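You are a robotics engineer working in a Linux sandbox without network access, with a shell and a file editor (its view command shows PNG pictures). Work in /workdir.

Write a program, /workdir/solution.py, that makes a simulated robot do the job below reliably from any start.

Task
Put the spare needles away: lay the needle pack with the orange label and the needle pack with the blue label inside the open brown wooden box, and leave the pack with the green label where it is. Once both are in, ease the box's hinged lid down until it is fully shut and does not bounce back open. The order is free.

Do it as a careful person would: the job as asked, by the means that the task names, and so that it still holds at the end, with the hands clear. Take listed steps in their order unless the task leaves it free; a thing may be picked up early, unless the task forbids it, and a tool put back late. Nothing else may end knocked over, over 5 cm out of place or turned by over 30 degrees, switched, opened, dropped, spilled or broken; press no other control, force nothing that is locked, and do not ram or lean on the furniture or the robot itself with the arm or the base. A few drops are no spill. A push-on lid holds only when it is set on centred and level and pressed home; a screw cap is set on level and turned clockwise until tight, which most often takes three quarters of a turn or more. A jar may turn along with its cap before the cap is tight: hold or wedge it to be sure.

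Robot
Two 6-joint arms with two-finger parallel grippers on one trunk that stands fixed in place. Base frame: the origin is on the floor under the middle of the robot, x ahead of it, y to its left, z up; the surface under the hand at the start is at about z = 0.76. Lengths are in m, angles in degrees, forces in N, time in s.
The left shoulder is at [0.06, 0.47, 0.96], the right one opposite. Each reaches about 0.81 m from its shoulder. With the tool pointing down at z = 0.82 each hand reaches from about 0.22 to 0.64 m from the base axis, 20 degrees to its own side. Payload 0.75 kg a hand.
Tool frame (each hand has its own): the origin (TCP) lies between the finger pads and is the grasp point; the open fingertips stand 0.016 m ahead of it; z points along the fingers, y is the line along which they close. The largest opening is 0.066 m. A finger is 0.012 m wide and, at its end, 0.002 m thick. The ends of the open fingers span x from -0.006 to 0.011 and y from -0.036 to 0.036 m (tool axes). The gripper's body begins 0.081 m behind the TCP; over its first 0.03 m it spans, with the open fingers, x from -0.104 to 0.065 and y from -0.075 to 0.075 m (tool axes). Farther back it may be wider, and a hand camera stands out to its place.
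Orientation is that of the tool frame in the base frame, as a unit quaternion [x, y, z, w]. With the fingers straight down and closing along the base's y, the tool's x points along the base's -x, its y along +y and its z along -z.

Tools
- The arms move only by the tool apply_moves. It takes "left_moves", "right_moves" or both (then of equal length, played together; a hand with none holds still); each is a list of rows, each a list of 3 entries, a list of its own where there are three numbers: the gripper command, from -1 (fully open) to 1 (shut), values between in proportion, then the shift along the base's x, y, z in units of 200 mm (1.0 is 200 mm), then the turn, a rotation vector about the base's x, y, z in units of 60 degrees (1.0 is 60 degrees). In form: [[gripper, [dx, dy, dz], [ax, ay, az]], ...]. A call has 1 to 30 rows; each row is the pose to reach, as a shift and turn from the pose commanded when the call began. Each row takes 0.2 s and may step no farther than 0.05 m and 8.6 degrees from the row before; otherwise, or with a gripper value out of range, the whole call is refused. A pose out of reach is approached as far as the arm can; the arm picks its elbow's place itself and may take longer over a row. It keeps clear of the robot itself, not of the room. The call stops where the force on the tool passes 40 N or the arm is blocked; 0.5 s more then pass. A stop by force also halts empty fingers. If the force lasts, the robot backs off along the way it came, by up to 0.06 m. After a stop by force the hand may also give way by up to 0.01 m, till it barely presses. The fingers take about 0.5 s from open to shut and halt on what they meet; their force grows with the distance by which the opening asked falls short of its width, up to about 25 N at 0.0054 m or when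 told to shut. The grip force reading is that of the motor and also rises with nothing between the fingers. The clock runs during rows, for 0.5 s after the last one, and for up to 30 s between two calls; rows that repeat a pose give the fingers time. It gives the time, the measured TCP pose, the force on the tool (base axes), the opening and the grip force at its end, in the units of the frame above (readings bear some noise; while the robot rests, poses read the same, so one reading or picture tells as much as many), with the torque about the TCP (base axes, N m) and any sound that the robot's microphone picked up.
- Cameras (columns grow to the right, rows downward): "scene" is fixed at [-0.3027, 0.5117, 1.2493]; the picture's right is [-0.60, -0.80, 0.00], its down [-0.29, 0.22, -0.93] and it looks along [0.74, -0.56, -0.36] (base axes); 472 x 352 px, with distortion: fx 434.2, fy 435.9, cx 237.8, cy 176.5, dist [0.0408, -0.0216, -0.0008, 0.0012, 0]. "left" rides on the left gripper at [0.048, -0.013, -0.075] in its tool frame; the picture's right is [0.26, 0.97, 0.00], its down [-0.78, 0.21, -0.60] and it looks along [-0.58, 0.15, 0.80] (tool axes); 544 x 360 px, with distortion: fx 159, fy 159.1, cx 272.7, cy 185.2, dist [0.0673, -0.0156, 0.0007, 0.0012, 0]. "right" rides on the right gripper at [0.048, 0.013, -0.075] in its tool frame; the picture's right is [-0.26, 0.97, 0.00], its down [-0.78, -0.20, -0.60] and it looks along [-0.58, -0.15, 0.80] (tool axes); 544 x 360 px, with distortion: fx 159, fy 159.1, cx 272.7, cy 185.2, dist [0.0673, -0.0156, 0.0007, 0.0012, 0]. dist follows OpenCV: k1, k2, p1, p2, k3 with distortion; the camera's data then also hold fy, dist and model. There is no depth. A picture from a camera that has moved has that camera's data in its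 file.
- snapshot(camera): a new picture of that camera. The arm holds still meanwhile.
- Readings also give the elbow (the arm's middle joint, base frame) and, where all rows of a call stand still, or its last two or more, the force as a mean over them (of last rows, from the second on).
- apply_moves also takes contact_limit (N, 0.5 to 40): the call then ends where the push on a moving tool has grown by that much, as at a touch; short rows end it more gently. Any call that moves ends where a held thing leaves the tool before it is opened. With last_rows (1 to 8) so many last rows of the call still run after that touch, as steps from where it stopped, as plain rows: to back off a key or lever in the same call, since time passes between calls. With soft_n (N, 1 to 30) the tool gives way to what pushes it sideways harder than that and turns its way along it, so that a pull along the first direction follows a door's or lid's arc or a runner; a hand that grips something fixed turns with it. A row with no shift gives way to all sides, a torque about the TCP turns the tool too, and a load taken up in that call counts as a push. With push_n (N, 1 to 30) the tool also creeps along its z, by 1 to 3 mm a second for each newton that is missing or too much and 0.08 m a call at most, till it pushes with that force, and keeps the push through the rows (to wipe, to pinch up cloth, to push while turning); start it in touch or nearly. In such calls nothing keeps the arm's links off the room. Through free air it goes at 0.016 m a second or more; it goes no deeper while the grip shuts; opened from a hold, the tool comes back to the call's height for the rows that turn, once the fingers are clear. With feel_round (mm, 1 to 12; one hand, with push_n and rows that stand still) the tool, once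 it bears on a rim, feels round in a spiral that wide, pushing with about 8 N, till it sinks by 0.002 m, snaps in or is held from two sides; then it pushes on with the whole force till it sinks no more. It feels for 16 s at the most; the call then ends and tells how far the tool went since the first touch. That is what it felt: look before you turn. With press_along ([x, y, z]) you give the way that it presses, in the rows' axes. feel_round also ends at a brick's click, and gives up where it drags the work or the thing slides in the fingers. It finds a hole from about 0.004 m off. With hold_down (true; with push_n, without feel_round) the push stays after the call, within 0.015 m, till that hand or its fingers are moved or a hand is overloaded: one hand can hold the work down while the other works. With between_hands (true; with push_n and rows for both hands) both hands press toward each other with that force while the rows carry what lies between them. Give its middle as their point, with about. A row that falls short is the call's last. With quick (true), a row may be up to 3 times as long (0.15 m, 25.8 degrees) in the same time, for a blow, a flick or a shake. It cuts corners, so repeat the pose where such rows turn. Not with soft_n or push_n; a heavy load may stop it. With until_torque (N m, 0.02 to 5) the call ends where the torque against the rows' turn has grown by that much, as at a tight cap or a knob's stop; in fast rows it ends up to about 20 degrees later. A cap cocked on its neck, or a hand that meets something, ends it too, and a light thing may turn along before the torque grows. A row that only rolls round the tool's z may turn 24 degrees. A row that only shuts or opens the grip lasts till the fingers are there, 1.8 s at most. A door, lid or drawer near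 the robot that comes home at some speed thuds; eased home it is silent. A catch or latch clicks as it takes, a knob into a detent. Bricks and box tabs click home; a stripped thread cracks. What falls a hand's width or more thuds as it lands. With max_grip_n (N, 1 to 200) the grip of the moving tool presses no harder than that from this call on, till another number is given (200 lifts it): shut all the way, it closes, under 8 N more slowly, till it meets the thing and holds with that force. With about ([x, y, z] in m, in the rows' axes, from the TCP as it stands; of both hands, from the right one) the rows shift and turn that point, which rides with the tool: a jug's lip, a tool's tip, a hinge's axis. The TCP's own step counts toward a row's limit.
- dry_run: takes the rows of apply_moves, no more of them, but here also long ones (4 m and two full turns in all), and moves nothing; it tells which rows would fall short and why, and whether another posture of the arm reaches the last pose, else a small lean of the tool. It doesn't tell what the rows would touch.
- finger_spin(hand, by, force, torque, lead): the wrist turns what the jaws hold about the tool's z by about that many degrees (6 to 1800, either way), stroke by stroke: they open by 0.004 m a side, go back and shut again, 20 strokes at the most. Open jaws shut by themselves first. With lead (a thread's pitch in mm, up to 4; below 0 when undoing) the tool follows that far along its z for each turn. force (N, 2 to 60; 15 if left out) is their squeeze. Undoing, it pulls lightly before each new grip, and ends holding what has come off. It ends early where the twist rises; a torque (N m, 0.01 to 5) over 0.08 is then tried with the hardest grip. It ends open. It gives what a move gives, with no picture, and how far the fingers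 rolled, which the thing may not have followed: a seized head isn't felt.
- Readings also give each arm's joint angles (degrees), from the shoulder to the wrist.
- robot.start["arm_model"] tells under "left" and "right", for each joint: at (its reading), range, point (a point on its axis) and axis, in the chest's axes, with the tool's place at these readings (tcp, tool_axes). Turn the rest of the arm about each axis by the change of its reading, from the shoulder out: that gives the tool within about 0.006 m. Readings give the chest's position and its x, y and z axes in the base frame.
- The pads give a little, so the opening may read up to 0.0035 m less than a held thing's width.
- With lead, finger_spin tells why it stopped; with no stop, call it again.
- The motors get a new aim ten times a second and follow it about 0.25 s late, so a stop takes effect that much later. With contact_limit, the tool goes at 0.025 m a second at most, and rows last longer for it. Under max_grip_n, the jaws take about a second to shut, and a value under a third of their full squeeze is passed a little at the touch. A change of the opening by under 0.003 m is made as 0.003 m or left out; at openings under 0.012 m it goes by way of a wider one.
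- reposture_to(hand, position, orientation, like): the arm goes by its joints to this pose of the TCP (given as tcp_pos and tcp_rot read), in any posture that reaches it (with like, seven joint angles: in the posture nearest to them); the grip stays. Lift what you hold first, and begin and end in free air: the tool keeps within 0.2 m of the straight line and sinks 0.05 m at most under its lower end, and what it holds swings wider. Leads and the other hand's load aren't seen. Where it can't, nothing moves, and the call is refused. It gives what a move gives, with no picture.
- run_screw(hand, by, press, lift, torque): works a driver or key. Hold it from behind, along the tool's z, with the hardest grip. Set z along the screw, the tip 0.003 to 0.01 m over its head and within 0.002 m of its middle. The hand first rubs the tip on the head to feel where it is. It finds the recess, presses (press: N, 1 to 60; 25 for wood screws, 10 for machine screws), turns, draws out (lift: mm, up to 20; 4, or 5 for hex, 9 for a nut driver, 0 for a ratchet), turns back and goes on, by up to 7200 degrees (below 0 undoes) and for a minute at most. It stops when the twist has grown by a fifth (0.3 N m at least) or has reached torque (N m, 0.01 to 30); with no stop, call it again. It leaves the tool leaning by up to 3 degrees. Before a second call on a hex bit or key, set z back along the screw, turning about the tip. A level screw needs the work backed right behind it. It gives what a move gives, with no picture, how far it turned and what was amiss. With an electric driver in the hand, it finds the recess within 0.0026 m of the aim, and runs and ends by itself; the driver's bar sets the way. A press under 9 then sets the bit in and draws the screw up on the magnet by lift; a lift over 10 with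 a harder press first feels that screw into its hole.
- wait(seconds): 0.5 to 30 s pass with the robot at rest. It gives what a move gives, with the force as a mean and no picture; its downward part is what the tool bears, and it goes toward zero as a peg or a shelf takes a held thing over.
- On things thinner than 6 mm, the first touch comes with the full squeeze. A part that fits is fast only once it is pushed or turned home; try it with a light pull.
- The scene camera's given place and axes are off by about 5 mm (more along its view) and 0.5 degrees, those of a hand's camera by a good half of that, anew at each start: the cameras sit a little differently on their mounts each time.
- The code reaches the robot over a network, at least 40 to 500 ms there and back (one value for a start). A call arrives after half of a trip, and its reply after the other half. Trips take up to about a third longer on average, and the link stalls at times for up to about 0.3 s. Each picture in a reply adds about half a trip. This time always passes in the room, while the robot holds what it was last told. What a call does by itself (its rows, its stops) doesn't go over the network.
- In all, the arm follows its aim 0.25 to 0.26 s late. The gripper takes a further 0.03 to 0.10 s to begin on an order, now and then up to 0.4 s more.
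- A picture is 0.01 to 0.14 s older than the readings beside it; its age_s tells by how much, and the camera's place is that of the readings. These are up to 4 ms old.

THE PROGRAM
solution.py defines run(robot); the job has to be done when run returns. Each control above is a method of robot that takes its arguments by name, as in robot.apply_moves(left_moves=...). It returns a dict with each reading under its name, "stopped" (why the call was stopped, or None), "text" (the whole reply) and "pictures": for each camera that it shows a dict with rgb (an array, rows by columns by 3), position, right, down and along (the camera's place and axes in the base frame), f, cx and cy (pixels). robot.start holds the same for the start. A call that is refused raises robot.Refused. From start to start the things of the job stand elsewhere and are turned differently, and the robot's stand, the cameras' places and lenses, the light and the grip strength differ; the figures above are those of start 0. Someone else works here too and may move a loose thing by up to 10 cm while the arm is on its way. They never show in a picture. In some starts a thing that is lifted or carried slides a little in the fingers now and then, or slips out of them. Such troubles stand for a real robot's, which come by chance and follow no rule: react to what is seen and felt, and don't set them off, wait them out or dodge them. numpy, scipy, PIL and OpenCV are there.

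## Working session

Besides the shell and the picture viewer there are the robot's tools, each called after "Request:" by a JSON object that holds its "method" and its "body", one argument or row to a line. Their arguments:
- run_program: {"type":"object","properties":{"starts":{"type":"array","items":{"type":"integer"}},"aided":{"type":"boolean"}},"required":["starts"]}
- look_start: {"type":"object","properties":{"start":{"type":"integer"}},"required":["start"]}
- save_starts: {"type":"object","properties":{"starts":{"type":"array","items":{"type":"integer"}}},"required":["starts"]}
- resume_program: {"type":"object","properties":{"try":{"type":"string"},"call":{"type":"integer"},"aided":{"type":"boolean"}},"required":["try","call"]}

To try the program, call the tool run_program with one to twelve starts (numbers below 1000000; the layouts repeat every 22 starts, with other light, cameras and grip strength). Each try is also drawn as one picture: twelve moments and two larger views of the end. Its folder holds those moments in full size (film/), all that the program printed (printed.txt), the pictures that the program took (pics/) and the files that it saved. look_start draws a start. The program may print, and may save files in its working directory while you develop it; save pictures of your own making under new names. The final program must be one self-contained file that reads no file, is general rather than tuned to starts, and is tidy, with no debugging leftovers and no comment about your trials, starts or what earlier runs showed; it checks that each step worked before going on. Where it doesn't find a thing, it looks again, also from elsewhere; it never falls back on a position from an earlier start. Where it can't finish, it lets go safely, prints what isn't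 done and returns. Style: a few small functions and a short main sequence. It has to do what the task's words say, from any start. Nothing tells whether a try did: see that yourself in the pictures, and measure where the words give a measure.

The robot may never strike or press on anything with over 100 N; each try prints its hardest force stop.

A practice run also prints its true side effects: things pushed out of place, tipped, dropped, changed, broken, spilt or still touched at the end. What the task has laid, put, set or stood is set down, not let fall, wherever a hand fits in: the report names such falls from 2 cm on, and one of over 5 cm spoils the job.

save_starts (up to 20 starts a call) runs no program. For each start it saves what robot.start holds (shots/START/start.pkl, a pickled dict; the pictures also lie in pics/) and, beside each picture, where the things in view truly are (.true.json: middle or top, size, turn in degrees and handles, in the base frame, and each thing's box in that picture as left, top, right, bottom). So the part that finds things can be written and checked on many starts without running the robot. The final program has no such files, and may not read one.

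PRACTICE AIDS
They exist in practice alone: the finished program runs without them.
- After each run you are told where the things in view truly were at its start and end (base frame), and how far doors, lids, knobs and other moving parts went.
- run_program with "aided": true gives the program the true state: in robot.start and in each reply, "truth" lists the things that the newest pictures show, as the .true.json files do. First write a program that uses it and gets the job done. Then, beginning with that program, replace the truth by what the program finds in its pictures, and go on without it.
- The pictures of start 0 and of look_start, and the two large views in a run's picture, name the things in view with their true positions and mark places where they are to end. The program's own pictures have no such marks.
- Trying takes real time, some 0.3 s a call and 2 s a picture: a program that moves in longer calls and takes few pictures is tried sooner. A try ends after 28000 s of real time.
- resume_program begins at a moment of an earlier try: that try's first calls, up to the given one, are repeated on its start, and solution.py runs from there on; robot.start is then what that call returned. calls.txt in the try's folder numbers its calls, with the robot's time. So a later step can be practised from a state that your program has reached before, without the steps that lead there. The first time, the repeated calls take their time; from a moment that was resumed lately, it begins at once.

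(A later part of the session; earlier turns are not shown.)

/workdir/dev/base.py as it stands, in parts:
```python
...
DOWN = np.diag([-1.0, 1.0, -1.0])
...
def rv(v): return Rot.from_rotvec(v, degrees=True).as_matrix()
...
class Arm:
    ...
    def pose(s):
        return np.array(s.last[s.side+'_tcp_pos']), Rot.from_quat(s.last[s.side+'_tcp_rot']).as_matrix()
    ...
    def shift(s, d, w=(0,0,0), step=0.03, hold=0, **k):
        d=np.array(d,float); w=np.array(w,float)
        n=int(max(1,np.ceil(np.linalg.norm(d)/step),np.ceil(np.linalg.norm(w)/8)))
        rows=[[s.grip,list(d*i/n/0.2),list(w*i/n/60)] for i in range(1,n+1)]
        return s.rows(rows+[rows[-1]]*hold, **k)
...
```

View /workdir/dev/a.png

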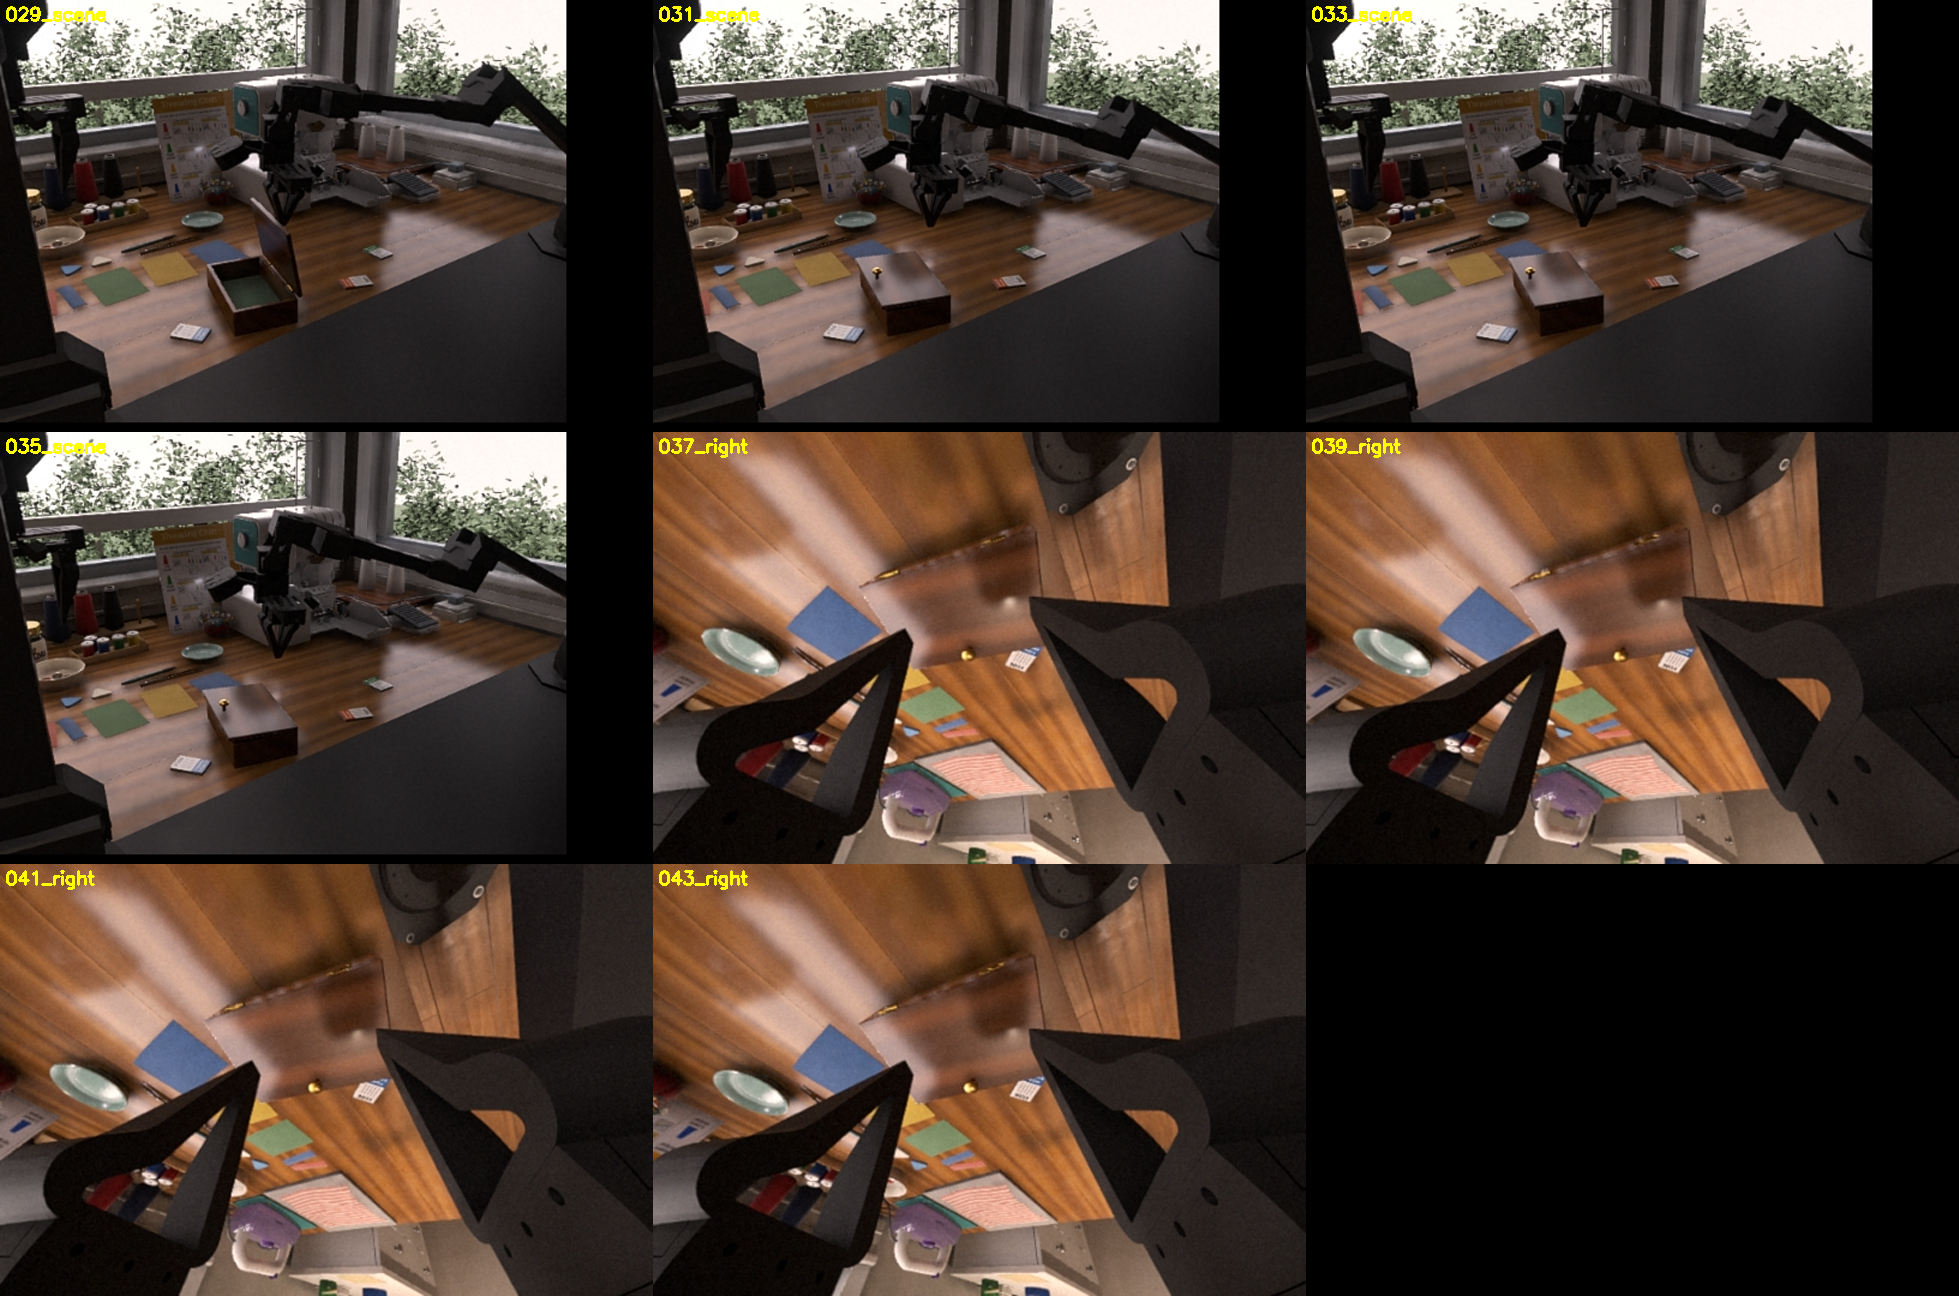

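```bash
cd /workdir; cat dev/base.py > solution.py; cat >> solution.py <<'E'
def run(robot):
    rng=np.random.default_rng(1)
    data={}
    for side,sg in (('right',-1),('left',1)):
        A=Arm(robot,side)
        p,R=A.pose(); out=[(p.copy(),R.copy(),{k:v for k,v in robot.start.items() if k not in('pictures','truth')})]
        def go(pt,Rt,step=0.03,hold=0):
            nonlocal p,R
            r=A.shift(pt-p,Rot.from_matrix(Rt@R.T).as_rotvec(degrees=True),step=step,hold=hold)
            p,R=pt.copy(),Rt.copy(); out.append((p,R,r))
        c=np.array([0.40,sg*0.36,1.03])
        go(c,DOWN)
        for i in range(14):
            go(c+rng.uniform(-1,1,3)*[0.06,0.12,0.05],rv(rng.uniform(-15,15,3))@DOWN,hold=int(i%2))
        go(c,DOWN)
        for d in ([0,0,-1],[1,0,0],[0,1,0],[0,0,1]):
            for s in (1,-1):
                for i in range(6): go(p+np.array(d)*s*0.005,R)
        for i in range(3): go(p,R,hold=8)
        for d in ([1,0,0],[0,1,0],[0,0,1]):
            for s in (1,-1):
                for i in range(4): go(p,rv(np.array(d)*s*1.0)@R)
        data[side]=out
    pickle.dump(data,open('fr.pkl','wb'))
E
```

```text
(no output)
```

Request:
{"method": "run_program", "body": {
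  "starts": [0,3,29]
}}

```text
start 0: the program ran to its end; ended at 187 s after 182 calls; force stops 0; side effects: none; picture: runs/006_start0/film.png
truly, at the start (base frame, m): needle pack middle [0.317, -0.122, 0.763], turned -21.0 degrees; needle box top [0.38, 0.077, 0.766], turned 165.0 degrees; needle pack middle [0.355, 0.206, 0.763], turned 127.0 degrees; needle box lid middle [0.361, 0.009, 0.864], turned to 100.0 degrees (shut 0.0, open 100.0); needle box middle [0.38, 0.077, 0.782], turned 165.0 degrees; needle pack middle [0.385, -0.252, 0.763], turned -90.0 degrees; fabric offcut middle [0.595, 0.322, 0.761], its own corners [[0.547, 0.332, 0.761], [0.551, 0.308, 0.761], [0.643, 0.313, 0.761], [0.638, 0.338, 0.761]], 100% lying open; fabric offcut middle [0.594, 0.361, 0.761], its own corners [[0.55, 0.383, 0.761], [0.548, 0.359, 0.761], [0.638, 0.341, 0.761], [0.64, 0.365, 0.761]], 100% lying open; jersey swatch middle [0.59, 0.244, 0.76], its own corners [[0.525, 0.285, 0.76], [0.529, 0.2, 0.76], [0.654, 0.204, 0.76], [0.65, 0.288, 0.76]], 100% lying open; woven swatch middle [0.59, 0.019, 0.761], its own corners [[0.524, 0.059, 0.761], [0.53, -0.026, 0.761], [0.655, -0.02, 0.761], [0.649, 0.064, 0.761]], 100% lying open; woven swatch middle [0.595, 0.134, 0.761], its own corners [[0.536, 0.183, 0.761], [0.529, 0.099, 0.761], [0.653, 0.085, 0.761], [0.66, 0.169, 0.761]], 100% lying open; tailors chalk middle [0.702, 0.296, 0.763], turned -60.0 degrees; tailors chalk middle [0.703, 0.235, 0.763], turned -90.0 degrees; needle air button middle [0.746, -0.24, 0.983], slid to -0.0 (shut 0.0, open 0.003); striped fabric middle [0.667, 0.586, 0.773], its own corners [[0.543, 0.731, 0.773], [0.546, 0.457, 0.775], [0.774, 0.45, 0.773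], [0.77, 0.723, 0.773]], 100% lying open; tweezers middle [0.688, 0.08, 0.764], turned -90.0 degrees
truly, at the end (base frame, m): needle pack middle [0.317, -0.122, 0.763], turned -21.0 degrees; needle box top [0.38, 0.077, 0.766], turned 165.0 degrees; needle pack middle [0.355, 0.206, 0.763], turned 127.0 degrees; needle box lid middle [0.361, 0.009, 0.864], turned to 100.0 degrees (shut 0.0, open 100.0); needle pack middle [0.385, -0.252, 0.763], turned -90.0 degrees; fabric offcut middle [0.594, 0.361, 0.761], its own corners [[0.55, 0.383, 0.761], [0.548, 0.359, 0.761], [0.638, 0.341, 0.761], [0.64, 0.365, 0.761]], 100% lying open; fabric offcut middle [0.595, 0.322, 0.761], its own corners [[0.547, 0.332, 0.761], [0.551, 0.308, 0.761], [0.643, 0.313, 0.761], [0.638, 0.338, 0.761]], 100% lying open; red tension dial middle [0.741, -0.372, 1.026], turned to -0.0 degrees (shut -60.0, open 60.0); green tension dial middle [0.741, -0.398, 1.026], turned to -0.0 degrees (shut -60.0, open 60.0); yellow tension dial middle [0.741, -0.425, 1.026], turned to -0.0 degrees (shut -60.0, open 60.0); jersey swatch middle [0.59, 0.244, 0.76], its own corners [[0.525, 0.285, 0.76], [0.529, 0.2, 0.76], [0.654, 0.204, 0.76], [0.65, 0.288, 0.76]], 100% lying open; blue tension dial middle [0.741, -0.451, 1.026], turned to -0.0 degrees (shut -60.0, open 60.0); needle air button middle [0.746, -0.24, 0.983], slid to -0.0 (shut 0.0, open 0.003); front cover middle [0.667, -0.43, 0.786], turned to 90.0 degrees (shut 0.0, open 90.0); needle box middle [0.38, 0.077, 0.782], turned 165.0 degrees; pedal middle [0.592, -0.6, 0.797], turned to -0.0 degrees (shut 0.0, open 12.0)
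truly, parts that move: needle box lid turns from 0 (shut) to 100 (open) degrees: 100 at the start, 100 to 100 on the way, 100 at the end; needle air button slides from 0 (shut) to 3 (open) mm: -0 at the start, -0 to -0 on the way, -0 at the end; red tension dial turns from -60 (shut) to 60 (open) degrees: -0 at the start, -0 to -0 on the way, -0 at the end; green tension dial turns from -60 (shut) to 60 (open) degrees: -0 at the start, -0 to -0 on the way, -0 at the end; yellow tension dial turns from -60 (shut) to 60 (open) degrees: -0 at the start, -0 to -0 on the way, -0 at the end; blue tension dial turns from -60 (shut) to 60 (open) degrees: -0 at the start, -0 to -0 on the way, -0 at the end; front cover turns from 0 (shut) to 90 (open) degrees: 90 at the start, 90 to 90 on the way, 90 at the end; needle bar slides from 0 (shut) to 25 (open) mm: 0 at the start, 0 to 0 on the way, 0 at the end
16, 1.0333] rot [ 1.5 -0.5  0.1] F [-9.4, 4.1, -5.2] gap 0.0659 0.0 stop None []
   left t 169.6 p [0.3985, 0.3615, 1.0326] rot [ 2.4 -0.5  0.1] F [-12.1, 5.4, -6.5] gap 0.0659 0.0 stop None []
   left t 170.5 p [0.398, 0.3623, 1.0326] rot [ 3.6 -0.5  0.1] F [-12.2, 5.2, -7.3] gap 0.0659 0.0 stop None []
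   left t 171.3 p [0.3977, 0.3605, 1.0327] rot [ 3.  -0.2  0. ] F [-5.1, 1.5, -2.0] gap 0.0659 0.0 stop None []
   left t 172.1 p [0.3986, 0.36, 1.0326] rot [ 2.1 -0.2  0.1] F [-1.7, -0.6, 1.1] gap 0.0659 0.1 stop None []
   left t 173.0 p [0.3996, 0.3603, 1.0323] rot [ 1.1 -0.2  0.1] F [1.8, -1.7, 3.3] gap 0.0659 0.2 stop None []
   left t 173.8 p [0.4006, 0.3588, 1.032] rot [ 0.  -0.2  0. ] F [9.0, -3.6, 6.0] gap 0.0659 0.0 stop None []
   left t 174.6 p [0.3982, 0.3605, 1.0317] rot [-0.2  0.7  0. ] F [-13.5, 2.5, -8.0] gap 0.0659 0.1 stop None []
   left t 175.5 p [0.3978, 0.3605, 1.033] rot [-0.2  1.5  0. ] F [-13.6, 3.3, -7.6] gap 0.0659 0.1 stop None []
   left t 176.3 p [0.3972, 0.3603, 1.0323] rot [-0.2  2.5  0. ] F [-15.0, 4.1, -8.4] gap 0.0659 0.0 stop None []
   left t 177.1 p [0.3976, 0.3611, 1.0324] rot [-0.2  3.4 -0.1] F [-14.1, 3.9, -8.4] gap 0.0659 0.0 stop None []
   left t 178.0 p [0.4001, 0.3611, 1.0326] rot [-0.1  2.7  0. ] F [2.3, -0.6, 2.8] gap 0.0659 0.0 stop None []
   left t 178.8 p [0.4015, 0.3602, 1.031] rot [0.  2.2 0. ] F [9.9, -3.2, 6.6] gap 0.0659 0.1 stop None []
   left t 179.7 p [0.4015, 0.3597, 1.0264] rot [0.2 1.8 0. ] F [16.8, -4.2, 5.2] gap 0.0659 0.0 stop None []
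   left t 180.5 p [0.4023, 0.3596, 1.0254] rot [0. 1. 0.] F [17.5, -3.9, 5.4] gap 0.0659 0.0 stop None []
   left t 181.3 p [0.4018, 0.3598, 1.0259] rot [0.1 0.6 1. ] F [17.6, -4.3, 5.2] gap 0.0659 0.1 stop None []
   left t 182.1 p [0.4011, 0.3602, 1.0259] rot [0.1 0.8 1.9] F [5.3, -1.3, -3.9] gap 0.0659 0.1 stop None []
   left t 183.0 p [0.4017, 0.3603, 1.0261] rot [0.2 0.6 3.1] F [14.0, -3.9, 4.3] gap 0.0659 0.1 stop None []
   left t 183.8 p [0.4015, 0.3603, 1.026] rot [0.2 0.5 3.7] F [7.0, -1.3, -1.2] gap 0.0659 0.1 stop None []
   left t 184.7 p [0.4013, 0.3603, 1.0261] rot [0.2 0.6 3.2] F [7.4, -3.2, -0.7] gap 0.0659 0.0 stop None []
   left t 185.5 p [0.4013, 0.3599, 1.0252] rot [0.2 0.5 2.3] F [15.9, -5.4, 5.8] gap 0.0659 0.1 stop None []
   left t 186.3 p [0.4011, 0.36, 1.0251] rot [0.2 0.6 1.3] F [7.9, -1.4, -1.0] gap 0.0659 0.1 stop None []
   left t 187.2 p [0.4008, 0.36, 1.0252] rot [0.2 0.6 0.5] F [2.6, -0.6, -2.5] gap 0.0659 0.1 stop None []

start 3: the program ran to its end; ended at 184 s after 182 calls; force stops 0; side effects: none; picture: runs/006_start3/film.png
truly, at the start (base frame, m): needle pack middle [0.363, -0.139, 0.763], turned 113.0 degrees; needle box top [0.432, 0.055, 0.766], turned 0.0 degrees; needle pack middle [0.308, 0.371, 0.763], turned -169.0 degrees; needle box lid middle [0.432, 0.126, 0.864], turned to 100.0 degrees (shut 0.0, open 100.0); needle pack middle [0.317, -0.2, 0.763], turned -90.0 degrees; needle box middle [0.432, 0.055, 0.782], turned 0.0 degrees; woven swatch middle [0.59, 0.219, 0.761], its own corners [[0.524, 0.259, 0.761], [0.53, 0.174, 0.761], [0.655, 0.18, 0.761], [0.649, 0.264, 0.761]], 100% lying open; woven swatch middle [0.595, 0.334, 0.761], its own corners [[0.536, 0.383, 0.761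], [0.529, 0.299, 0.761], [0.653, 0.285, 0.761], [0.66, 0.369, 0.761]], 100% lying open
truly, at the end (base frame, m): needle pack middle [0.363, -0.139, 0.763], turned 113.0 degrees; needle box top [0.432, 0.055, 0.766], turned 0.0 degrees; needle pack middle [0.308, 0.371, 0.763], turned -169.0 degrees; needle box lid middle [0.432, 0.126, 0.864], turned to 100.0 degrees (shut 0.0, open 100.0); pedal middle [0.592, -0.4, 0.797], turned to -0.0 degrees (shut 0.0, open 12.0); needle pack middle [0.317, -0.2, 0.763], turned -90.0 degrees; foot control middle [0.592, -0.4, 0.769], turned -90.0 degrees; woven swatch middle [0.595, 0.334, 0.761], its own corners [[0.536, 0.383, 0.761], [0.529, 0.299, 0.761], [0.653, 0.285, 0.761], [0.66, 0.369, 0.761]], 100% lying open; jersey swatch middle [0.59, 0.444, 0.76], its own corners [[0.525, 0.485, 0.76], [0.529, 0.4, 0.76], [0.654, 0.404, 0.76], [0.65, 0.488, 0.76]], 100% lying open; woven swatch middle [0.59, 0.219, 0.761], its own corners [[0.524, 0.259, 0.761], [0.53, 0.174, 0.761], [0.655, 0.18, 0.761], [0.649, 0.264, 0.761]], 100% lying open; blue tension dial middle [0.741, -0.251, 1.026], turned to -0.0 degrees (shut -60.0, open 60.0); serger plug middle [0.585, -0.585, 0.801], turned -90.0 degrees; yellow tension dial middle [0.741, -0.225, 1.026], turned to -0.0 degrees (shut -60.0, open 60.0); green tension dial middle [0.741, -0.198, 1.026], turned to -0.0 degrees (shut -60.0, open 60.0); front cover middle [0.667, -0.23, 0.786], turned to 90.0 degrees (shut 0.0, open 90.0); tweezer leg middle [0.682, 0.288, 0.764], turned to -0.0 degrees (shut 0.0, open 5.0)
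truly, parts that move: needle box lid turns from 0 (shut) to 100 (open) degrees: 100 at the start, 100 to 100 on the way, 100 at the end; pedal turns from 0 (shut) to 12 (open) degrees: -0 at the start, -0 to -0 on the way, -0 at the end; blue tension dial turns from -60 (shut) to 60 (open) degrees: -0 at the start, -0 to -0 on the way, -0 at the end; yellow tension dial turns from -60 (shut) to 60 (open) degrees: -0 at the start, -0 to -0 on the way, -0 at the end; green tension dial turns from -60 (shut) to 60 (open) degrees: -0 at the start, -0 to -0 on the way, -0 at the end; front cover turns from 0 (shut) to 90 (open) degrees: 90 at the start, 90 to 90 on the way, 90 at the end; red tension dial turns from -60 (shut) to 60 (open) degrees: -0 at the start, -0 to -0 on the way, -0 at the end; threading lever turns from 0 (shut) to 80 (open) degrees: -0 at the start, -0 to -0 on the way, -0 at the end
987, 0.3617, 1.032] rot [ 1.5 -0.2 -0.1] F [-6.7, 3.3, -3.1] gap 0.066 0.0 stop None []
   left t 167.1 p [0.3977, 0.3611, 1.0316] rot [ 2.5 -0.3 -0.2] F [-9.8, 4.3, -5.3] gap 0.066 0.1 stop None []
   left t 167.8 p [0.3978, 0.3622, 1.0316] rot [ 3.6 -0.3 -0.1] F [-11.5, 5.1, -6.2] gap 0.066 0.1 stop None []
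   left t 168.7 p [0.3975, 0.3605, 1.0321] rot [ 2.9 -0.2 -0.1] F [-11.3, 4.0, -5.7] gap 0.066 0.1 stop None []
   left t 169.5 p [0.3984, 0.3606, 1.0319] rot [ 2.1 -0.1 -0.1] F [-4.6, 0.9, 0.1] gap 0.066 0.0 stop None []
   left t 170.3 p [0.3992, 0.3599, 1.0319] rot [ 0.9  0.  -0.2] F [2.4, -1.5, 4.0] gap 0.066 0.1 stop None []
   left t 171.1 p [0.4, 0.3604, 1.0317] rot [-0.1  0.1 -0.2] F [5.0, -3.3, 5.0] gap 0.066 0.0 stop None []
   left t 171.9 p [0.3994, 0.3599, 1.0316] rot [-0.3  0.5 -0.2] F [-4.2, 0.9, -1.4] gap 0.066 0.1 stop None []
   left t 172.7 p [0.3981, 0.3606, 1.0324] rot [-0.2  1.3 -0.2] F [-12.3, 3.2, -5.8] gap 0.066 0.0 stop None []
   left t 173.5 p [0.3977, 0.3612, 1.0315] rot [-0.3  2.5 -0.2] F [-12.4, 3.2, -5.5] gap 0.066 0.0 stop None []
   left t 174.3 p [0.3978, 0.3614, 1.032] rot [-0.2  3.4 -0.1] F [-12.9, 3.3, -6.0] gap 0.066 0.0 stop None []
   left t 175.1 p [0.3995, 0.3609, 1.032] rot [-0.5  3.  -0.1] F [1.2, -0.9, 2.4] gap 0.066 0.0 stop None []
   left t 175.9 p [0.4015, 0.3609, 1.0296] rot [-0.3  2.4 -0.1] F [8.8, -0.9, 5.4] gap 0.066 0.0 stop None []
   left t 176.8 p [0.4016, 0.3605, 1.0249] rot [-0.1  1.9 -0.2] F [16.0, -4.2, 4.9] gap 0.066 0.1 stop None []
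   left t 177.6 p [0.4016, 0.3606, 1.0241] rot [ 0.1  1.4 -0.2] F [15.8, -4.4, 4.0] gap 0.066 0.0 stop None []
   left t 178.4 p [0.4013, 0.361, 1.0243] rot [0.2 1.3 0.7] F [15.5, -4.4, 4.9] gap 0.066 0.1 stop None []
   left t 179.2 p [0.4011, 0.3611, 1.0243] rot [0.1 1.3 1.7] F [10.7, -2.3, 2.7] gap 0.066 0.1 stop None []
   left t 180.0 p [0.4011, 0.3612, 1.0243] rot [0.2 1.1 2.6] F [12.8, -3.7, 3.7] gap 0.066 0.0 stop None []
   left t 180.8 p [0.4007, 0.3607, 1.0244] rot [0.1 1.1 3.8] F [14.0, -3.3, 3.2] gap 0.066 0.1 stop None []
   left t 181.6 p [0.4006, 0.3607, 1.0244] rot [0.1 1.1 3.3] F [11.8, -3.4, 1.8] gap 0.066 0.1 stop None []
   left t 182.4 p [0.4007, 0.3606, 1.0242] rot [0.1 1.3 2.4] F [12.6, -3.6, 2.9] gap 0.066 0.1 stop None []
   left t 183.2 p [0.4006, 0.3606, 1.0242] rot [0.2 1.1 1.4] F [13.1, -3.3, 2.0] gap 0.066 0.1 stop None []
   left t 184.0 p [0.4006, 0.3606, 1.0243] rot [0.1 1.1 0.1] F [12.8, -3.3, 2.1] gap 0.066 0.0 stop None []

start 29: the program ran to its end; ended at 186 s after 182 calls; force stops 0; side effects: none; picture: runs/006_start29/film.png
truly, at the start (base frame, m): needle pack middle [0.473, -0.202, 0.763], turned 55.0 degrees; needle box top [0.32, -0.03, 0.766], turned -110.0 degrees; needle pack middle [0.48, 0.18, 0.763], turned -153.0 degrees; needle box lid middle [0.387, -0.054, 0.864], turned to 100.0 degrees (shut 0.0, open 100.0); needle box middle [0.32, -0.03, 0.782], turned -110.0 degrees; needle pack middle [0.385, -0.275, 0.763], turned -90.0 degrees; woven swatch middle [0.595, 0.134, 0.761], its own corners [[0.536, 0.183, 0.761], [0.529, 0.099, 0.761], [0.653, 0.085, 0.761], [0.66, 0.169, 0.761]], 100% lying open; woven swatch middle [0.59, 0.019, 0.761], its own corners [[0.524, 0.059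, 0.761], [0.53, -0.026, 0.761], [0.655, -0.02, 0.761], [0.649, 0.064, 0.761]], 100% lying open
truly, at the end (base frame, m): needle pack middle [0.473, -0.202, 0.763], turned 55.0 degrees; needle box top [0.32, -0.03, 0.766], turned -110.0 degrees; needle pack middle [0.48, 0.18, 0.763], turned -153.0 degrees; needle box lid middle [0.387, -0.054, 0.864], turned to 100.0 degrees (shut 0.0, open 100.0); needle pack middle [0.385, -0.275, 0.763], turned -90.0 degrees; fabric offcut middle [0.594, 0.361, 0.761], its own corners [[0.55, 0.383, 0.761], [0.548, 0.358, 0.761], [0.638, 0.34, 0.761], [0.64, 0.365, 0.761]], 100% lying open; fabric offcut middle [0.595, 0.322, 0.761], its own corners [[0.547, 0.332, 0.761], [0.551, 0.308, 0.761], [0.643, 0.313, 0.761], [0.638, 0.338, 0.761]], 100% lying open; red tension dial middle [0.74, -0.372, 1.026], turned to -0.0 degrees (shut -60.0, open 60.0); green tension dial middle [0.74, -0.399, 1.026], turned to -0.0 degrees (shut -60.0, open 60.0); yellow tension dial middle [0.74, -0.425, 1.026], turned to -0.0 degrees (shut -60.0, open 60.0); jersey swatch middle [0.59, 0.244, 0.76], its own corners [[0.525, 0.285, 0.76], [0.529, 0.2, 0.76], [0.654, 0.203, 0.76], [0.65, 0.288, 0.76]], 100% lying open; blue tension dial middle [0.74, -0.451, 1.026], turned to -0.0 degrees (shut -60.0, open 60.0); front cover middle [0.667, -0.43, 0.786], turned to 90.0 degrees (shut 0.0, open 90.0); needle air button middle [0.746, -0.24, 0.983], slid to -0.0 (shut 0.0, open 0.003); pedal middle [0.592, -0.6, 0.797], turned to -0.0 degrees (shut 0.0, open 12.0); needle bar middle [0.771, -0.288, 0.927], slid to 0.0 (shut 0.0, open 0.025)
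truly, parts that move: needle box lid turns from 0 (shut) to 100 (open) degrees: 100 at the start, 100 to 100 on the way, 100 at the end; red tension dial turns from -60 (shut) to 60 (open) degrees: -0 at the start, -0 to -0 on the way, -0 at the end; green tension dial turns from -60 (shut) to 60 (open) degrees: -0 at the start, -0 to -0 on the way, -0 at the end; yellow tension dial turns from -60 (shut) to 60 (open) degrees: -0 at the start, -0 to -0 on the way, -0 at the end; blue tension dial turns from -60 (shut) to 60 (open) degrees: -0 at the start, -0 to -0 on the way, -0 at the end; front cover turns from 0 (shut) to 90 (open) degrees: 90 at the start, 90 to 90 on the way, 90 at the end; needle air button slides from 0 (shut) to 3 (open) mm: -0 at the start, -0 to -0 on the way, -0 at the end; pedal turns from 0 (shut) to 12 (open) degrees: -0 at the start, -0 to -0 on the way, -0 at the end
ot [ 0.9 -0.2  0.1] F [-3.8, 1.7, -0.6] gap 0.066 0.1 stop None []
   left t 168.8 p [0.3979, 0.3623, 1.0343] rot [ 2.1 -0.1  0.1] F [-12.1, 5.2, -5.6] gap 0.066 0.1 stop None []
   left t 169.6 p [0.3977, 0.3628, 1.0338] rot [ 2.9 -0.1  0.1] F [-11.0, 4.5, -5.2] gap 0.066 0.1 stop None []
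   left t 170.4 p [0.3975, 0.3616, 1.0338] rot [2.5 0.  0.1] F [-7.3, 2.4, -2.2] gap 0.066 0.0 stop None []
   left t 171.2 p [0.3979, 0.3606, 1.0337] rot [1.4 0.2 0.1] F [-3.8, -0.5, 1.3] gap 0.066 0.1 stop None []
   left t 172.1 p [0.3989, 0.3599, 1.0338] rot [0.6 0.1 0.1] F [4.7, -3.8, 4.9] gap 0.066 0.0 stop None []
   left t 172.9 p [0.3997, 0.3601, 1.0334] rot [-0.6  0.3  0.1] F [7.6, -3.1, 5.4] gap 0.066 0.2 stop None []
   left t 173.8 p [0.3985, 0.3606, 1.0333] rot [-0.6  0.7  0.1] F [-6.5, 1.7, -3.4] gap 0.066 0.0 stop None []
   left t 174.6 p [0.397, 0.3616, 1.0338] rot [-0.6  1.8  0.2] F [-15.0, 3.0, -8.7] gap 0.066 0.1 stop None []
   left t 175.4 p [0.3971, 0.3619, 1.0339] rot [-0.6  3.   0.2] F [-15.3, 3.4, -7.7] gap 0.066 0.2 stop None []
   left t 176.2 p [0.3968, 0.3622, 1.0332] rot [-0.5  4.   0.2] F [-16.1, 3.9, -7.8] gap 0.066 0.0 stop None []
   left t 177.0 p [0.3991, 0.3615, 1.0331] rot [-0.7  3.3  0.2] F [1.2, -0.2, 2.6] gap 0.066 0.0 stop None []
   left t 178.0 p [0.4015, 0.3617, 1.0311] rot [-0.7  2.7 -0.1] F [11.1, -2.7, 5.8] gap 0.066 0.0 stop None []
   left t 178.8 p [0.4019, 0.3607, 1.0267] rot [-0.5  2.2 -0.2] F [18.2, -4.9, 5.3] gap 0.066 0.1 stop None []
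   left t 179.6 p [0.4023, 0.3608, 1.0272] rot [-0.5  1.6 -0.3] F [17.5, -5.4, 5.6] gap 0.066 0.0 stop None []
   left t 180.4 p [0.4027, 0.361, 1.0266] rot [-0.5  1.   0.8] F [17.2, -3.0, 4.1] gap 0.066 0.0 stop None []
   left t 181.2 p [0.4024, 0.3608, 1.0268] rot [-0.5  1.1  1.9] F [15.9, -4.2, 3.2] gap 0.066 0.0 stop None []
   left t 182.1 p [0.4019, 0.3608, 1.0266] rot [-0.5  1.1  3. ] F [14.6, -4.2, 4.0] gap 0.066 0.1 stop None []
   left t 182.9 p [0.4018, 0.3608, 1.0266] rot [-0.5  1.1  4. ] F [13.1, -2.8, 2.5] gap 0.066 0.0 stop None []
   left t 183.7 p [0.4016, 0.3608, 1.0266] rot [-0.5  1.3  3.3] F [9.2, -2.2, -0.9] gap 0.066 0.0 stop None []
   left t 184.5 p [0.4015, 0.3608, 1.0267] rot [-0.5  1.1  2.3] F [11.8, -3.8, 1.9] gap 0.066 0.0 stop None []
   left t 185.3 p [0.4014, 0.3608, 1.0267] rot [-0.5  1.1  1.4] F [8.7, -2.0, -1.0] gap 0.066 0.1 stop None []
   left t 186.2 p [0.4014, 0.3606, 1.0267] rot [-0.5  1.1  0.5] F [9.7, -2.0, -0.9] gap 0.066 0.1 stop None []
```

```bash
cd /workdir; cat > dev/kin.py <<'E'
from geo import *
L1,L2,L3=0.3058,0.300,0.1997
def ik(p,R,side):
    S=np.array([0.06,0.47 if side=='left' else -0.47,0.96])
    w=p-L3*R[:,2]-S
    yaw=np.arctan2(w[1],w[0]); d=np.linalg.norm(w); el=np.arcsin(w[2]/d)
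    a=np.arccos(np.clip((L1**2+d*d-L2**2)/(2*L1*d),-1,1)); b=np.arccos(np.clip((L2**2+d*d-L1**2)/(2*L2*d),-1,1))
    F=Rot.from_euler('ZY',[yaw,b-el]).as_matrix()
    T=R@np.array([[0,0,-1],[0,1,0],[1,0,0]])  # x along tool z
    e=Rot.from_matrix(F.T@T).as_euler('XYX')
    return np.degrees(np.r_[yaw,np.pi/2-el-a,a+b,e])
def fk(q,side):
    S=np.array([0.06,0.47 if side=='left' else -0.47,0.96]); q=np.radians(q)
    U=Rot.from_euler('ZY',[q[0],q[1]-np.pi/2]).as_matrix(); F=Rot.from_euler('ZY',[q[0],q[1]+q[2]-np.pi/2]).as_matrix()
    T=F@Rot.from_euler('XYX',q[3:]).as_matrix(); R=T@np.array([[0,0,-1],[0,1,0],[1,0,0]]).T
    return S+L1*U[:,0]+L2*F[:,0]+L3*T[:,0],R
def jac(q,side):
    p,R=fk(q,side); J=[]
    for i in range(6):
        d=np.zeros(6); d[i]=0.01; p2,R2=fk(q+d,side)
        J.append(np.r_[p2-p,Rot.from_matrix(R2@R.T).as_rotvec()]/np.radians(0.01))
    return np.array(J).T
E
cat > dev/fr.py <<'E'
from kin import *
np.set_printoptions(precision=2,suppress=True,linewidth=220,sign=' ',floatmode='fixed')
for run,side in (('006_start0','right'),('006_start29','left')):
    D=pickle.load(open(f'runs/{run}/fr.pkl','rb'))[side]
    prev=None
    for i,(p,R,r) in enumerate(D[:58 if side=='right' else 18]):
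        pm=np.array(r[side+'_tcp_pos']); Rm=Rot.from_quat(r[side+'_tcp_rot']).as_matrix()
        qc=ik(p,R,side); qm=ik(pm,Rm,side)
        if i in(0,3): print(side,qm,r[side+'_joint angles'])
        tau=jac(qm,side).T@np.r_[r[side+'_wrist_force'],r[side+'_ft_torque']]
        if prev is not None: print(i,'dq',np.round(qm-prev,1),'e',qc-qm,'tau',tau[:5])
        prev=qm
E
python3 dev/fr.py | sed 's/0 /  /g;s/  */ /g'
```

```text
right [ 53.5 35.62 55.01 0.12 90.17 53.50] [53.5, 24.5, 0.0, 66.2, 0.2, 90.3, 53.4]
1 dq [-35.7 -23.8 29.0 0.4 -5.6 -35.60] e [ 0.09 -0.73 0.65 -0.51 -0.36 0.03] tau [ 0.45 -0.35 -5.09 0.23 -3.51]
2 dq [ 9.9 0.7 5.3 9.5 -18.5 9.10] e [ 0.5 1.13 0.36 -0.21 -0.69 0.27] tau [ 0.01 -2.55 -2.92 0.14 -0.59]
right [ 18.39 24.06 66.99 -10.04 100.51 16.06] [18.4, 12.8, 0.0, 78.3, -10.1, 100.5, 16.0]
3 dq [ -9.3 11.5 -22.3 -20.1 34.5 -11.00] e [ 0.32 0.65 0.4 -1.14 -1.0 0.78] tau [-0.69 1.4 5.4 0.36 2.86]
4 dq [ 14.4 -15.4 25.0 3.0 -28.6 21.20] e [ 0.46 -0.7 0.9 -0.73 -0.92 0.98] tau [-0.08 -0.2 -4.64 -0.19 -2.86]
5 dq [-19.6 -5.9 -2.0 1.9 17.2 -38.30] e [ 0.83 -0.96 0.57 -1.36 -1.08 0.96] tau [ 0.31 2.58 2.83 0.45 -0.16]
6 dq [ 13.2 16.0 -16.0 -3.4 -8.8 14.00] e [ 0.57 0.73 0.15 -1.27 -1.11 1.17] tau [-0.4 1.49 4.39 0.22 2.78]
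7 dq [-28.4 -6.9 8.1 17.1 11.1 -27.60] e [ 0.38 -1.06 1.11 -0.77 -0.86 0.35] tau [-0.09 -0.33 -5.27 0.3 -3.72]
8 dq [ 29.9 -4.7 7.9 -17.6 -0.2 32.50] e [ 0.93 0.36 0.79 -1.2 -0.28 1.11] tau [ 0.21 -1.1 -3.39 -0.09 -1.77]
9 dq [-19.8 2.5 -11.0 10.2 0.2 -17.10] e [ 0.08 0.85 -0.03 -0.84 -0.54 -0.08] tau [ 0.43 1.23 5.25 0.11 2.63]
1 dq [ 21.3 -7.0 12.6 3.5 -16.8 19.10] e [ 0.39 -0.78 0.9 -0.69 -0.92 0.25] tau [-0.42 -0.74 -5.09 0.1 -2.77]
11 dq [-34.5 5.0 -9.2 6.6 27.3 -22.70] e [ 0.24 0.34 0.67 -1.14 -0.84 -0.12] tau [ 0.92 0.91 4.66 0.05 1.99]
12 dq [-0.7 1.1 1.1 -3.8 -4.4 3.50] e [ 0.22 0.34 1.65 -1.18 -1.44 0.55] tau [ 0.11 -1.81 -2.42 0.38 -0.10]
13 dq [ 24.8 -10.7 11.0 3.3 -23.8 17.40] e [ 0.42 -0.65 0.95 -0.78 -0.99 0.28] tau [-0.83 -0.4 -4.9 0.11 -2.81]
14 dq [ 0.1 25.4 -27.4 -21.9 23.8 -12.10] e [ 0.35 0.44 0.5 -1.44 -0.74 0.29] tau [-0.16 1.64 5.72 0.71 3.15]
15 dq [ 9.7 9.5 -15.8 9.5 9.1 31.10] e [ 0.08 0.44 0.18 -0.26 -0.55 0.20] tau [-0.36 2.33 6.12 -0.18 3.51]
16 dq [-11.0 -20.8 32.3 2.4 -21.2 -19.30] e [-0.01 -1.13 1.28 -0.61 -1.28 0.16] tau [ 0.1 -0.46 -5.09 -0.0 -3.05]
17 dq [-0.2 -0.2 1.2 0.1 -1.1 -0.20] e [ 0.18 -0.8 0.92 -0.68 -1.11 0.37] tau [ 0.37 -0.47 -4.76 0.13 -2.73]
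18 dq [-0.0 0.1 0.5 -0.0 -0.7 -0.00] e [ 0.18 -0.75 1.26 -0.64 -1.39 0.37] tau [ 0.48 -0.76 -4.57 0.16 -2.44]
19 dq [-0.0 -0.1 1.1 0.0 -1.3 -0.00] e [ 0.21 -0.52 0.97 -0.69 -1.08 0.41] tau [ 0.04 -0.81 -4.82 -0.05 -2.60]
2 dq [-0.0 0.0 0.7 0.1 -0.9 -0.10] e [ 0.25 -0.4 1.06 -0.76 -1.14 0.48] tau [-0.01 -1.31 -4.66 -0.11 -2.18]
21 dq [ 0.0 0.0 0.7 -0.0 -0.8 0.00] e [ 0.22 -0.24 1.12 -0.73 -1.25 0.46] tau [-0.19 -0.91 -4.52 -0.11 -2.29]
22 dq [ 0.0 0.0 0.6 0.0 -0.9 -0.00] e [ 0.21 -0.08 1.26 -0.77 -1.3 0.47] tau [-0.07 -1.05 -3.9 -0.09 -1.80]
23 dq [ 0.0 -0.0 0.3 -0.1 0.2 0.00] e [ 0.2 -0.25 0.22 -0.69 -0.6 0.44] tau [ 0.01 1.39 2.1 -0.11 0.34]
24 dq [ 0.0 -0.1 -0.8 -0.0 1.1 0.00] e [ 0.17 -0.33 0.24 -0.65 -0.79 0.39] tau [ 0.3 2.77 3.94 0.08 0.80]
25 dq [-0.1 0.0 -0.7 0.1 0.9 -0.20] e [ 0.24 -0.52 0.19 -0.71 -0.77 0.58] tau [ 0.34 2.75 3.67 0.06 0.65]
26 dq [-0.0 -0.0 -1.1 -0.0 1.0 -0.00] e [ 0.27 -0.65 0.46 -0.68 -0.81 0.58] tau [ 0.26 2.79 3.63 0.03 0.61]
27 dq [-0.0 -0.1 -0.6 0.1 0.9 -0.00] e [ 0.29 -0.71 0.24 -0.75 -0.75 0.60] tau [-0.33 2.45 3.4 -0.25 0.62]
28 dq [-0.0 -0.0 -0.7 0.0 0.9 -0.00] e [ 0.31 -0.79 0.15 -0.78 -0.68 0.62] tau [ 0.12 2.69 3.0 -0.03 0.19]
29 dq [-0.1 -0.0 -1.0 -0.1 0.1 -0.10] e [ 0.19 0.13 0.1 -0.72 -0.61 0.48] tau [ 0.21 1.71 4.52 0.01 1.85]
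3 dq [-0.2 0.3 -1.2 0.1 0.3 -0.10] e [ 0.19 0.69 0.19 -0.8 -0.75 0.37] tau [ 0.37 1.34 5.29 0.11 2.66]
31 dq [-0.2 1.0 -1.1 -0.1 0.1 -0.20] e [ 0.16 0.54 0.15 -0.69 -0.6 0.32] tau [ 0.32 1.76 5.59 0.08 2.70]
32 dq [-0.2 1.0 -1.2 0.0 0.4 -0.20] e [ 0.14 0.48 0.26 -0.73 -0.76 0.31] tau [ 0.63 1.66 5.64 0.25 2.85]
33 dq [-0.3 0.9 -1.2 -0.0 0.2 -0.20] e [ 0.17 0.47 0.26 -0.73 -0.76 0.34] tau [ 0.08 1.27 5.2 -0.02 2.73]
34 dq [-0.2 0.9 -1.3 -0.0 0.3 -0.30] e [ 0.19 0.46 0.4 -0.69 -0.78 0.46] tau [ 0.21 1.9 5.82 0.01 2.85]
35 dq [-0.0 0.1 -0.1 0.0 0.1 -0.00] e [ 0.44 -0.56 1.67 -0.73 -1.14 0.72] tau [ 0.24 -1.05 -3.71 0.09 -2.14]
36 dq [ 0.1 -0.0 1.3 -0.0 -0.2 0.20] e [ 0.59 -1.45 1.54 -0.69 -1.21 0.76] tau [-0.43 -0.55 -5.34 -0.27 -3.20]
37 dq [ 0.2 -1.0 1.4 0.0 -0.3 0.20] e [ 0.58 -1.34 1.32 -0.69 -1.1 0.75] tau [-0.05 -0.63 -5.07 -0.09 -2.95]
38 dq [ 0.3 -1.0 1.1 -0.0 -0.3 0.30] e [ 0.47 -1.24 1.3 -0.66 -1.06 0.64] tau [-0.32 -0.39 -5.43 -0.22 -3.33]
39 dq [ 0.2 -1.0 1.3 0.0 -0.4 0.20] e [ 0.48 -1.17 1.08 -0.67 -0.9 0.65] tau [-0.14 -0.84 -5.64 -0.11 -3.11]
4 dq [ 0.2 -0.9 0.9 0.0 -0.1 0.20] e [ 0.55 -1.21 1.24 -0.67 -1.02 0.73] tau [-0.12 -0.19 -4.96 -0.09 -3.05]
41 dq [ 0.8 -0.1 0.2 0.0 -0.1 0.80] e [ 0.54 -0.8 0.71 -0.69 -0.89 0.71] tau [-0.25 0.48 -2.43 -0.18 -1.80]
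42 dq [ 0.7 0.0 -0.0 0.0 0.0 0.70] e [ 0.57 -0.5 0.37 -0.7 -0.84 0.75] tau [-0.22 1.24 0.79 -0.17 0.13]
43 dq [ 0.8 -0.1 -0.0 -0.0 -0.0 0.80] e [ 0.57 -0.11 0.01 -0.67 -0.76 0.74] tau [-0.47 1.93 4.0 -0.35 1.60]
44 dq [ 0.6 -0.0 -0.2 0.0 -0.1 0.60] e [ 0.67 0.23 -0.2 -0.71 -0.62 0.85] tau [-0.24 2.29 4.83 -0.23 2.06]
45 dq [ 0.8 0.0 -0.5 -0.0 0.1 0.80] e [ 0.6 0.55 -0.1 -0.7 -0.67 0.77] tau [-0.35 2.03 5.24 -0.27 2.25]
46 dq [ 0.7 0.1 -0.6 -0.0 0.1 0.70] e [ 0.59 0.78 0.04 -0.68 -0.67 0.76] tau [-0.27 1.03 5.16 -0.26 2.73]
47 dq [-0.3 -0.0 -0.0 0.1 -0.1 -0.40] e [ 0.17 0.43 0.49 -0.75 -0.63 0.46] tau [ 0.48 0.06 0.92 0.22 0.46]
48 dq [-0.7 0.1 -0.0 0.0 0.1 -0.60] e [ 0.17 0.04 0.91 -0.79 -0.77 0.34] tau [ 0.45 -0.9 -2.88 0.27 -1.53]
49 dq [-0.6 -0.0 0.1 -0.1 -0.0 -0.60] e [ 0.03 -0.25 1.18 -0.69 -0.8 0.20] tau [ 0.41 -1.11 -4.09 0.2 -2.41]
5 dq [-0.7 0.0 0.4 0.0 -0.1 -0.90] e [ 0.02 -0.61 1.14 -0.69 -0.77 0.31] tau [-0.02 -0.99 -4.84 0.02 -2.84]
51 dq [-0.7 -0.0 0.3 -0.0 0.1 -0.50] e [-0.08 -0.89 1.21 -0.69 -0.93 0.10] tau [ 0.17 -0.79 -4.74 0.1 -2.90]
52 dq [-0.9 -0.1 0.4 0.1 -0.1 -1.00] e [ 0.07 -1.11 1.2 -0.75 -0.93 0.36] tau [ 0.27 -0.36 -5.01 0.17 -3.14]
53 dq [-0.1 -0.3 0.1 -0.0 0.6 -0.10] e [ 0.17 -0.94 0.27 -0.75 -0.54 0.46] tau [ 0.34 1.85 0.15 0.22 -1.27]
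54 dq [-0.0 -0.0 -0.7 0.1 0.9 -0.00] e [ 0.2 -1.0 0.06 -0.81 -0.48 0.48] tau [ 0.45 2.87 2.83 0.22 0.00]
55 dq [ 0.0 0.0 -1.0 0.0 1.1 0.00] e [ 0.19 -1.08 0.21 -0.85 -0.66 0.46] tau [ 0.34 2.84 2.65 0.13 -0.10]
56 dq [-0.0 -0.0 -0.8 -0.0 0.9 -0.00] e [ 0.21 -1.1 0.14 -0.85 -0.57 0.48] tau [ 0.38 3.02 2.59 0.21 -0.26]
57 dq [-0.0 -0.0 -1.0 -0.0 1.0 -0.00] e [ 0.24 -1.11 0.21 -0.85 -0.63 0.49] tau [ 0.06 2.72 2.54 -0.07 -0.14]
left [-60.13 25.28 59.45 0.04 96.04 -60.13] [60.1, 14.1, 0.0, 70.6, 0.0, 96.1, 60.0]
1 dq [ 42.3 -13.7 24.7 -0.6 -10.9 42.40] e [-0.12 -0.49 0.56 0.54 -0.98 -0.17] tau [-0.29 -0.81 -5.14 -0.1 -2.79]
2 dq [ -7.9 8.9 -17.5 -7.7 0.5 -2.60] e [-0.24 0.65 -0.31 0.49 -0.47 0.02] tau [-0.49 2.17 6.43 0.41 3.68]
left [-21.61 14.29 85.11 -12.78 70.24 -16.17] [21.6, 3.1, 0.0, 96.3, 12.8, 70.4, 16.1]
3 dq [ 4.1 -6.2 18.5 -4.5 -15.4 4.20] e [-0.17 -1.19 0.75 0.72 -0.81 -0.13] tau [ 0.12 -0.62 -5.78 -0.55 -3.47]
4 dq [ 3.3 -8.3 8.0 16.9 17.3 -0.10] e [ 0.0 -0.62 0.81 1.01 -0.42 -0.47] tau [-0.44 -0.21 -5.0 -0.21 -3.38]
5 dq [ 9.7 11.7 -22.9 -9.9 5.8 16.40] e [-0.47 0.43 -0.16 1.01 -0.64 -0.22] tau [-0.24 2.03 6.11 0.34 3.14]
6 dq [ -9.7 0.4 10.1 -4.4 -23.7 -23.60] e [-0.85 0.62 0.76 0.76 -0.95 -1.04] tau [ 0.1 -2.57 -2.75 -0.07 -0.57]
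7 dq [-7.8 5.6 -9.8 5.2 19.3 -1.30] e [-0.49 0.94 -0.99 0.77 0.3 -0.24] tau [-0.67 1.28 5.77 -0.12 3.39]
8 dq [ 24.1 -13.4 11.2 0.3 -1.4 27.00] e [-0.3 -1.61 1.53 0.77 -1.16 -0.34] tau [-0.15 -0.5 -5.66 -0.34 -3.91]
9 dq [-27.9 -5.6 14.7 2.4 -15.9 -33.90] e [-0.71 -0.21 0.3 0.6 -0.62 -0.75] tau [ 0.47 -0.68 -4.5 0.12 -2.31]
1 dq [ 20.5 17.1 -31.2 8.3 26.1 10.40] e [-0.15 0.55 -0.22 0.89 -0.26 -0.23] tau [-0.0 1.85 5.92 -0.46 3.23]
11 dq [ -7.3 -10.0 27.9 -5.5 -29.8 15.20] e [-0.77 -0.54 0.11 1.28 -0.86 -0.95] tau [-0.05 -0.27 -5.4 0.08 -3.22]
12 dq [ 5.8 -1.0 -2.2 6.3 13.9 4.70] e [-0.45 -0.78 -0.53 1.37 -0.44 -0.90] tau [-0.25 2.91 2.55 -0.42 -0.26]
13 dq [-13.9 7.5 -10.7 7.3 -4.7 -33.00] e [-0.51 1.19 -0.88 0.98 -0.39 -1.02] tau [ 0.98 1.12 5.71 -0.36 3.81]
14 dq [ -4.7 -8.5 12.1 -4.2 4.6 -10.90] e [-0.47 -0.57 0.45 0.4 0.05 -0.97] tau [-0.21 -0.48 -5.39 0.55 -3.65]
15 dq [ 22.3 -1.5 -5.0 -15.0 -1.7 25.20] e [-0.07 0.52 -0.05 0.35 -0.4 0.14] tau [-0.28 1.33 5.29 0.15 2.64]
16 dq [-9.4 2.3 -2.4 4.0 4.3 3.00] e [-1.07 0.59 -0.27 1.24 -0.06 -0.73] tau [ 0.0 1.39 5.51 -0.0 2.75]
17 dq [-0.1 0.1 -0.1 0.1 -0.3 -0.00] e [-0.94 0.58 0.64 1.18 -0.74 -0.72] tau [ 0.02 -1.15 -0.04 -0.06 0.89]
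```

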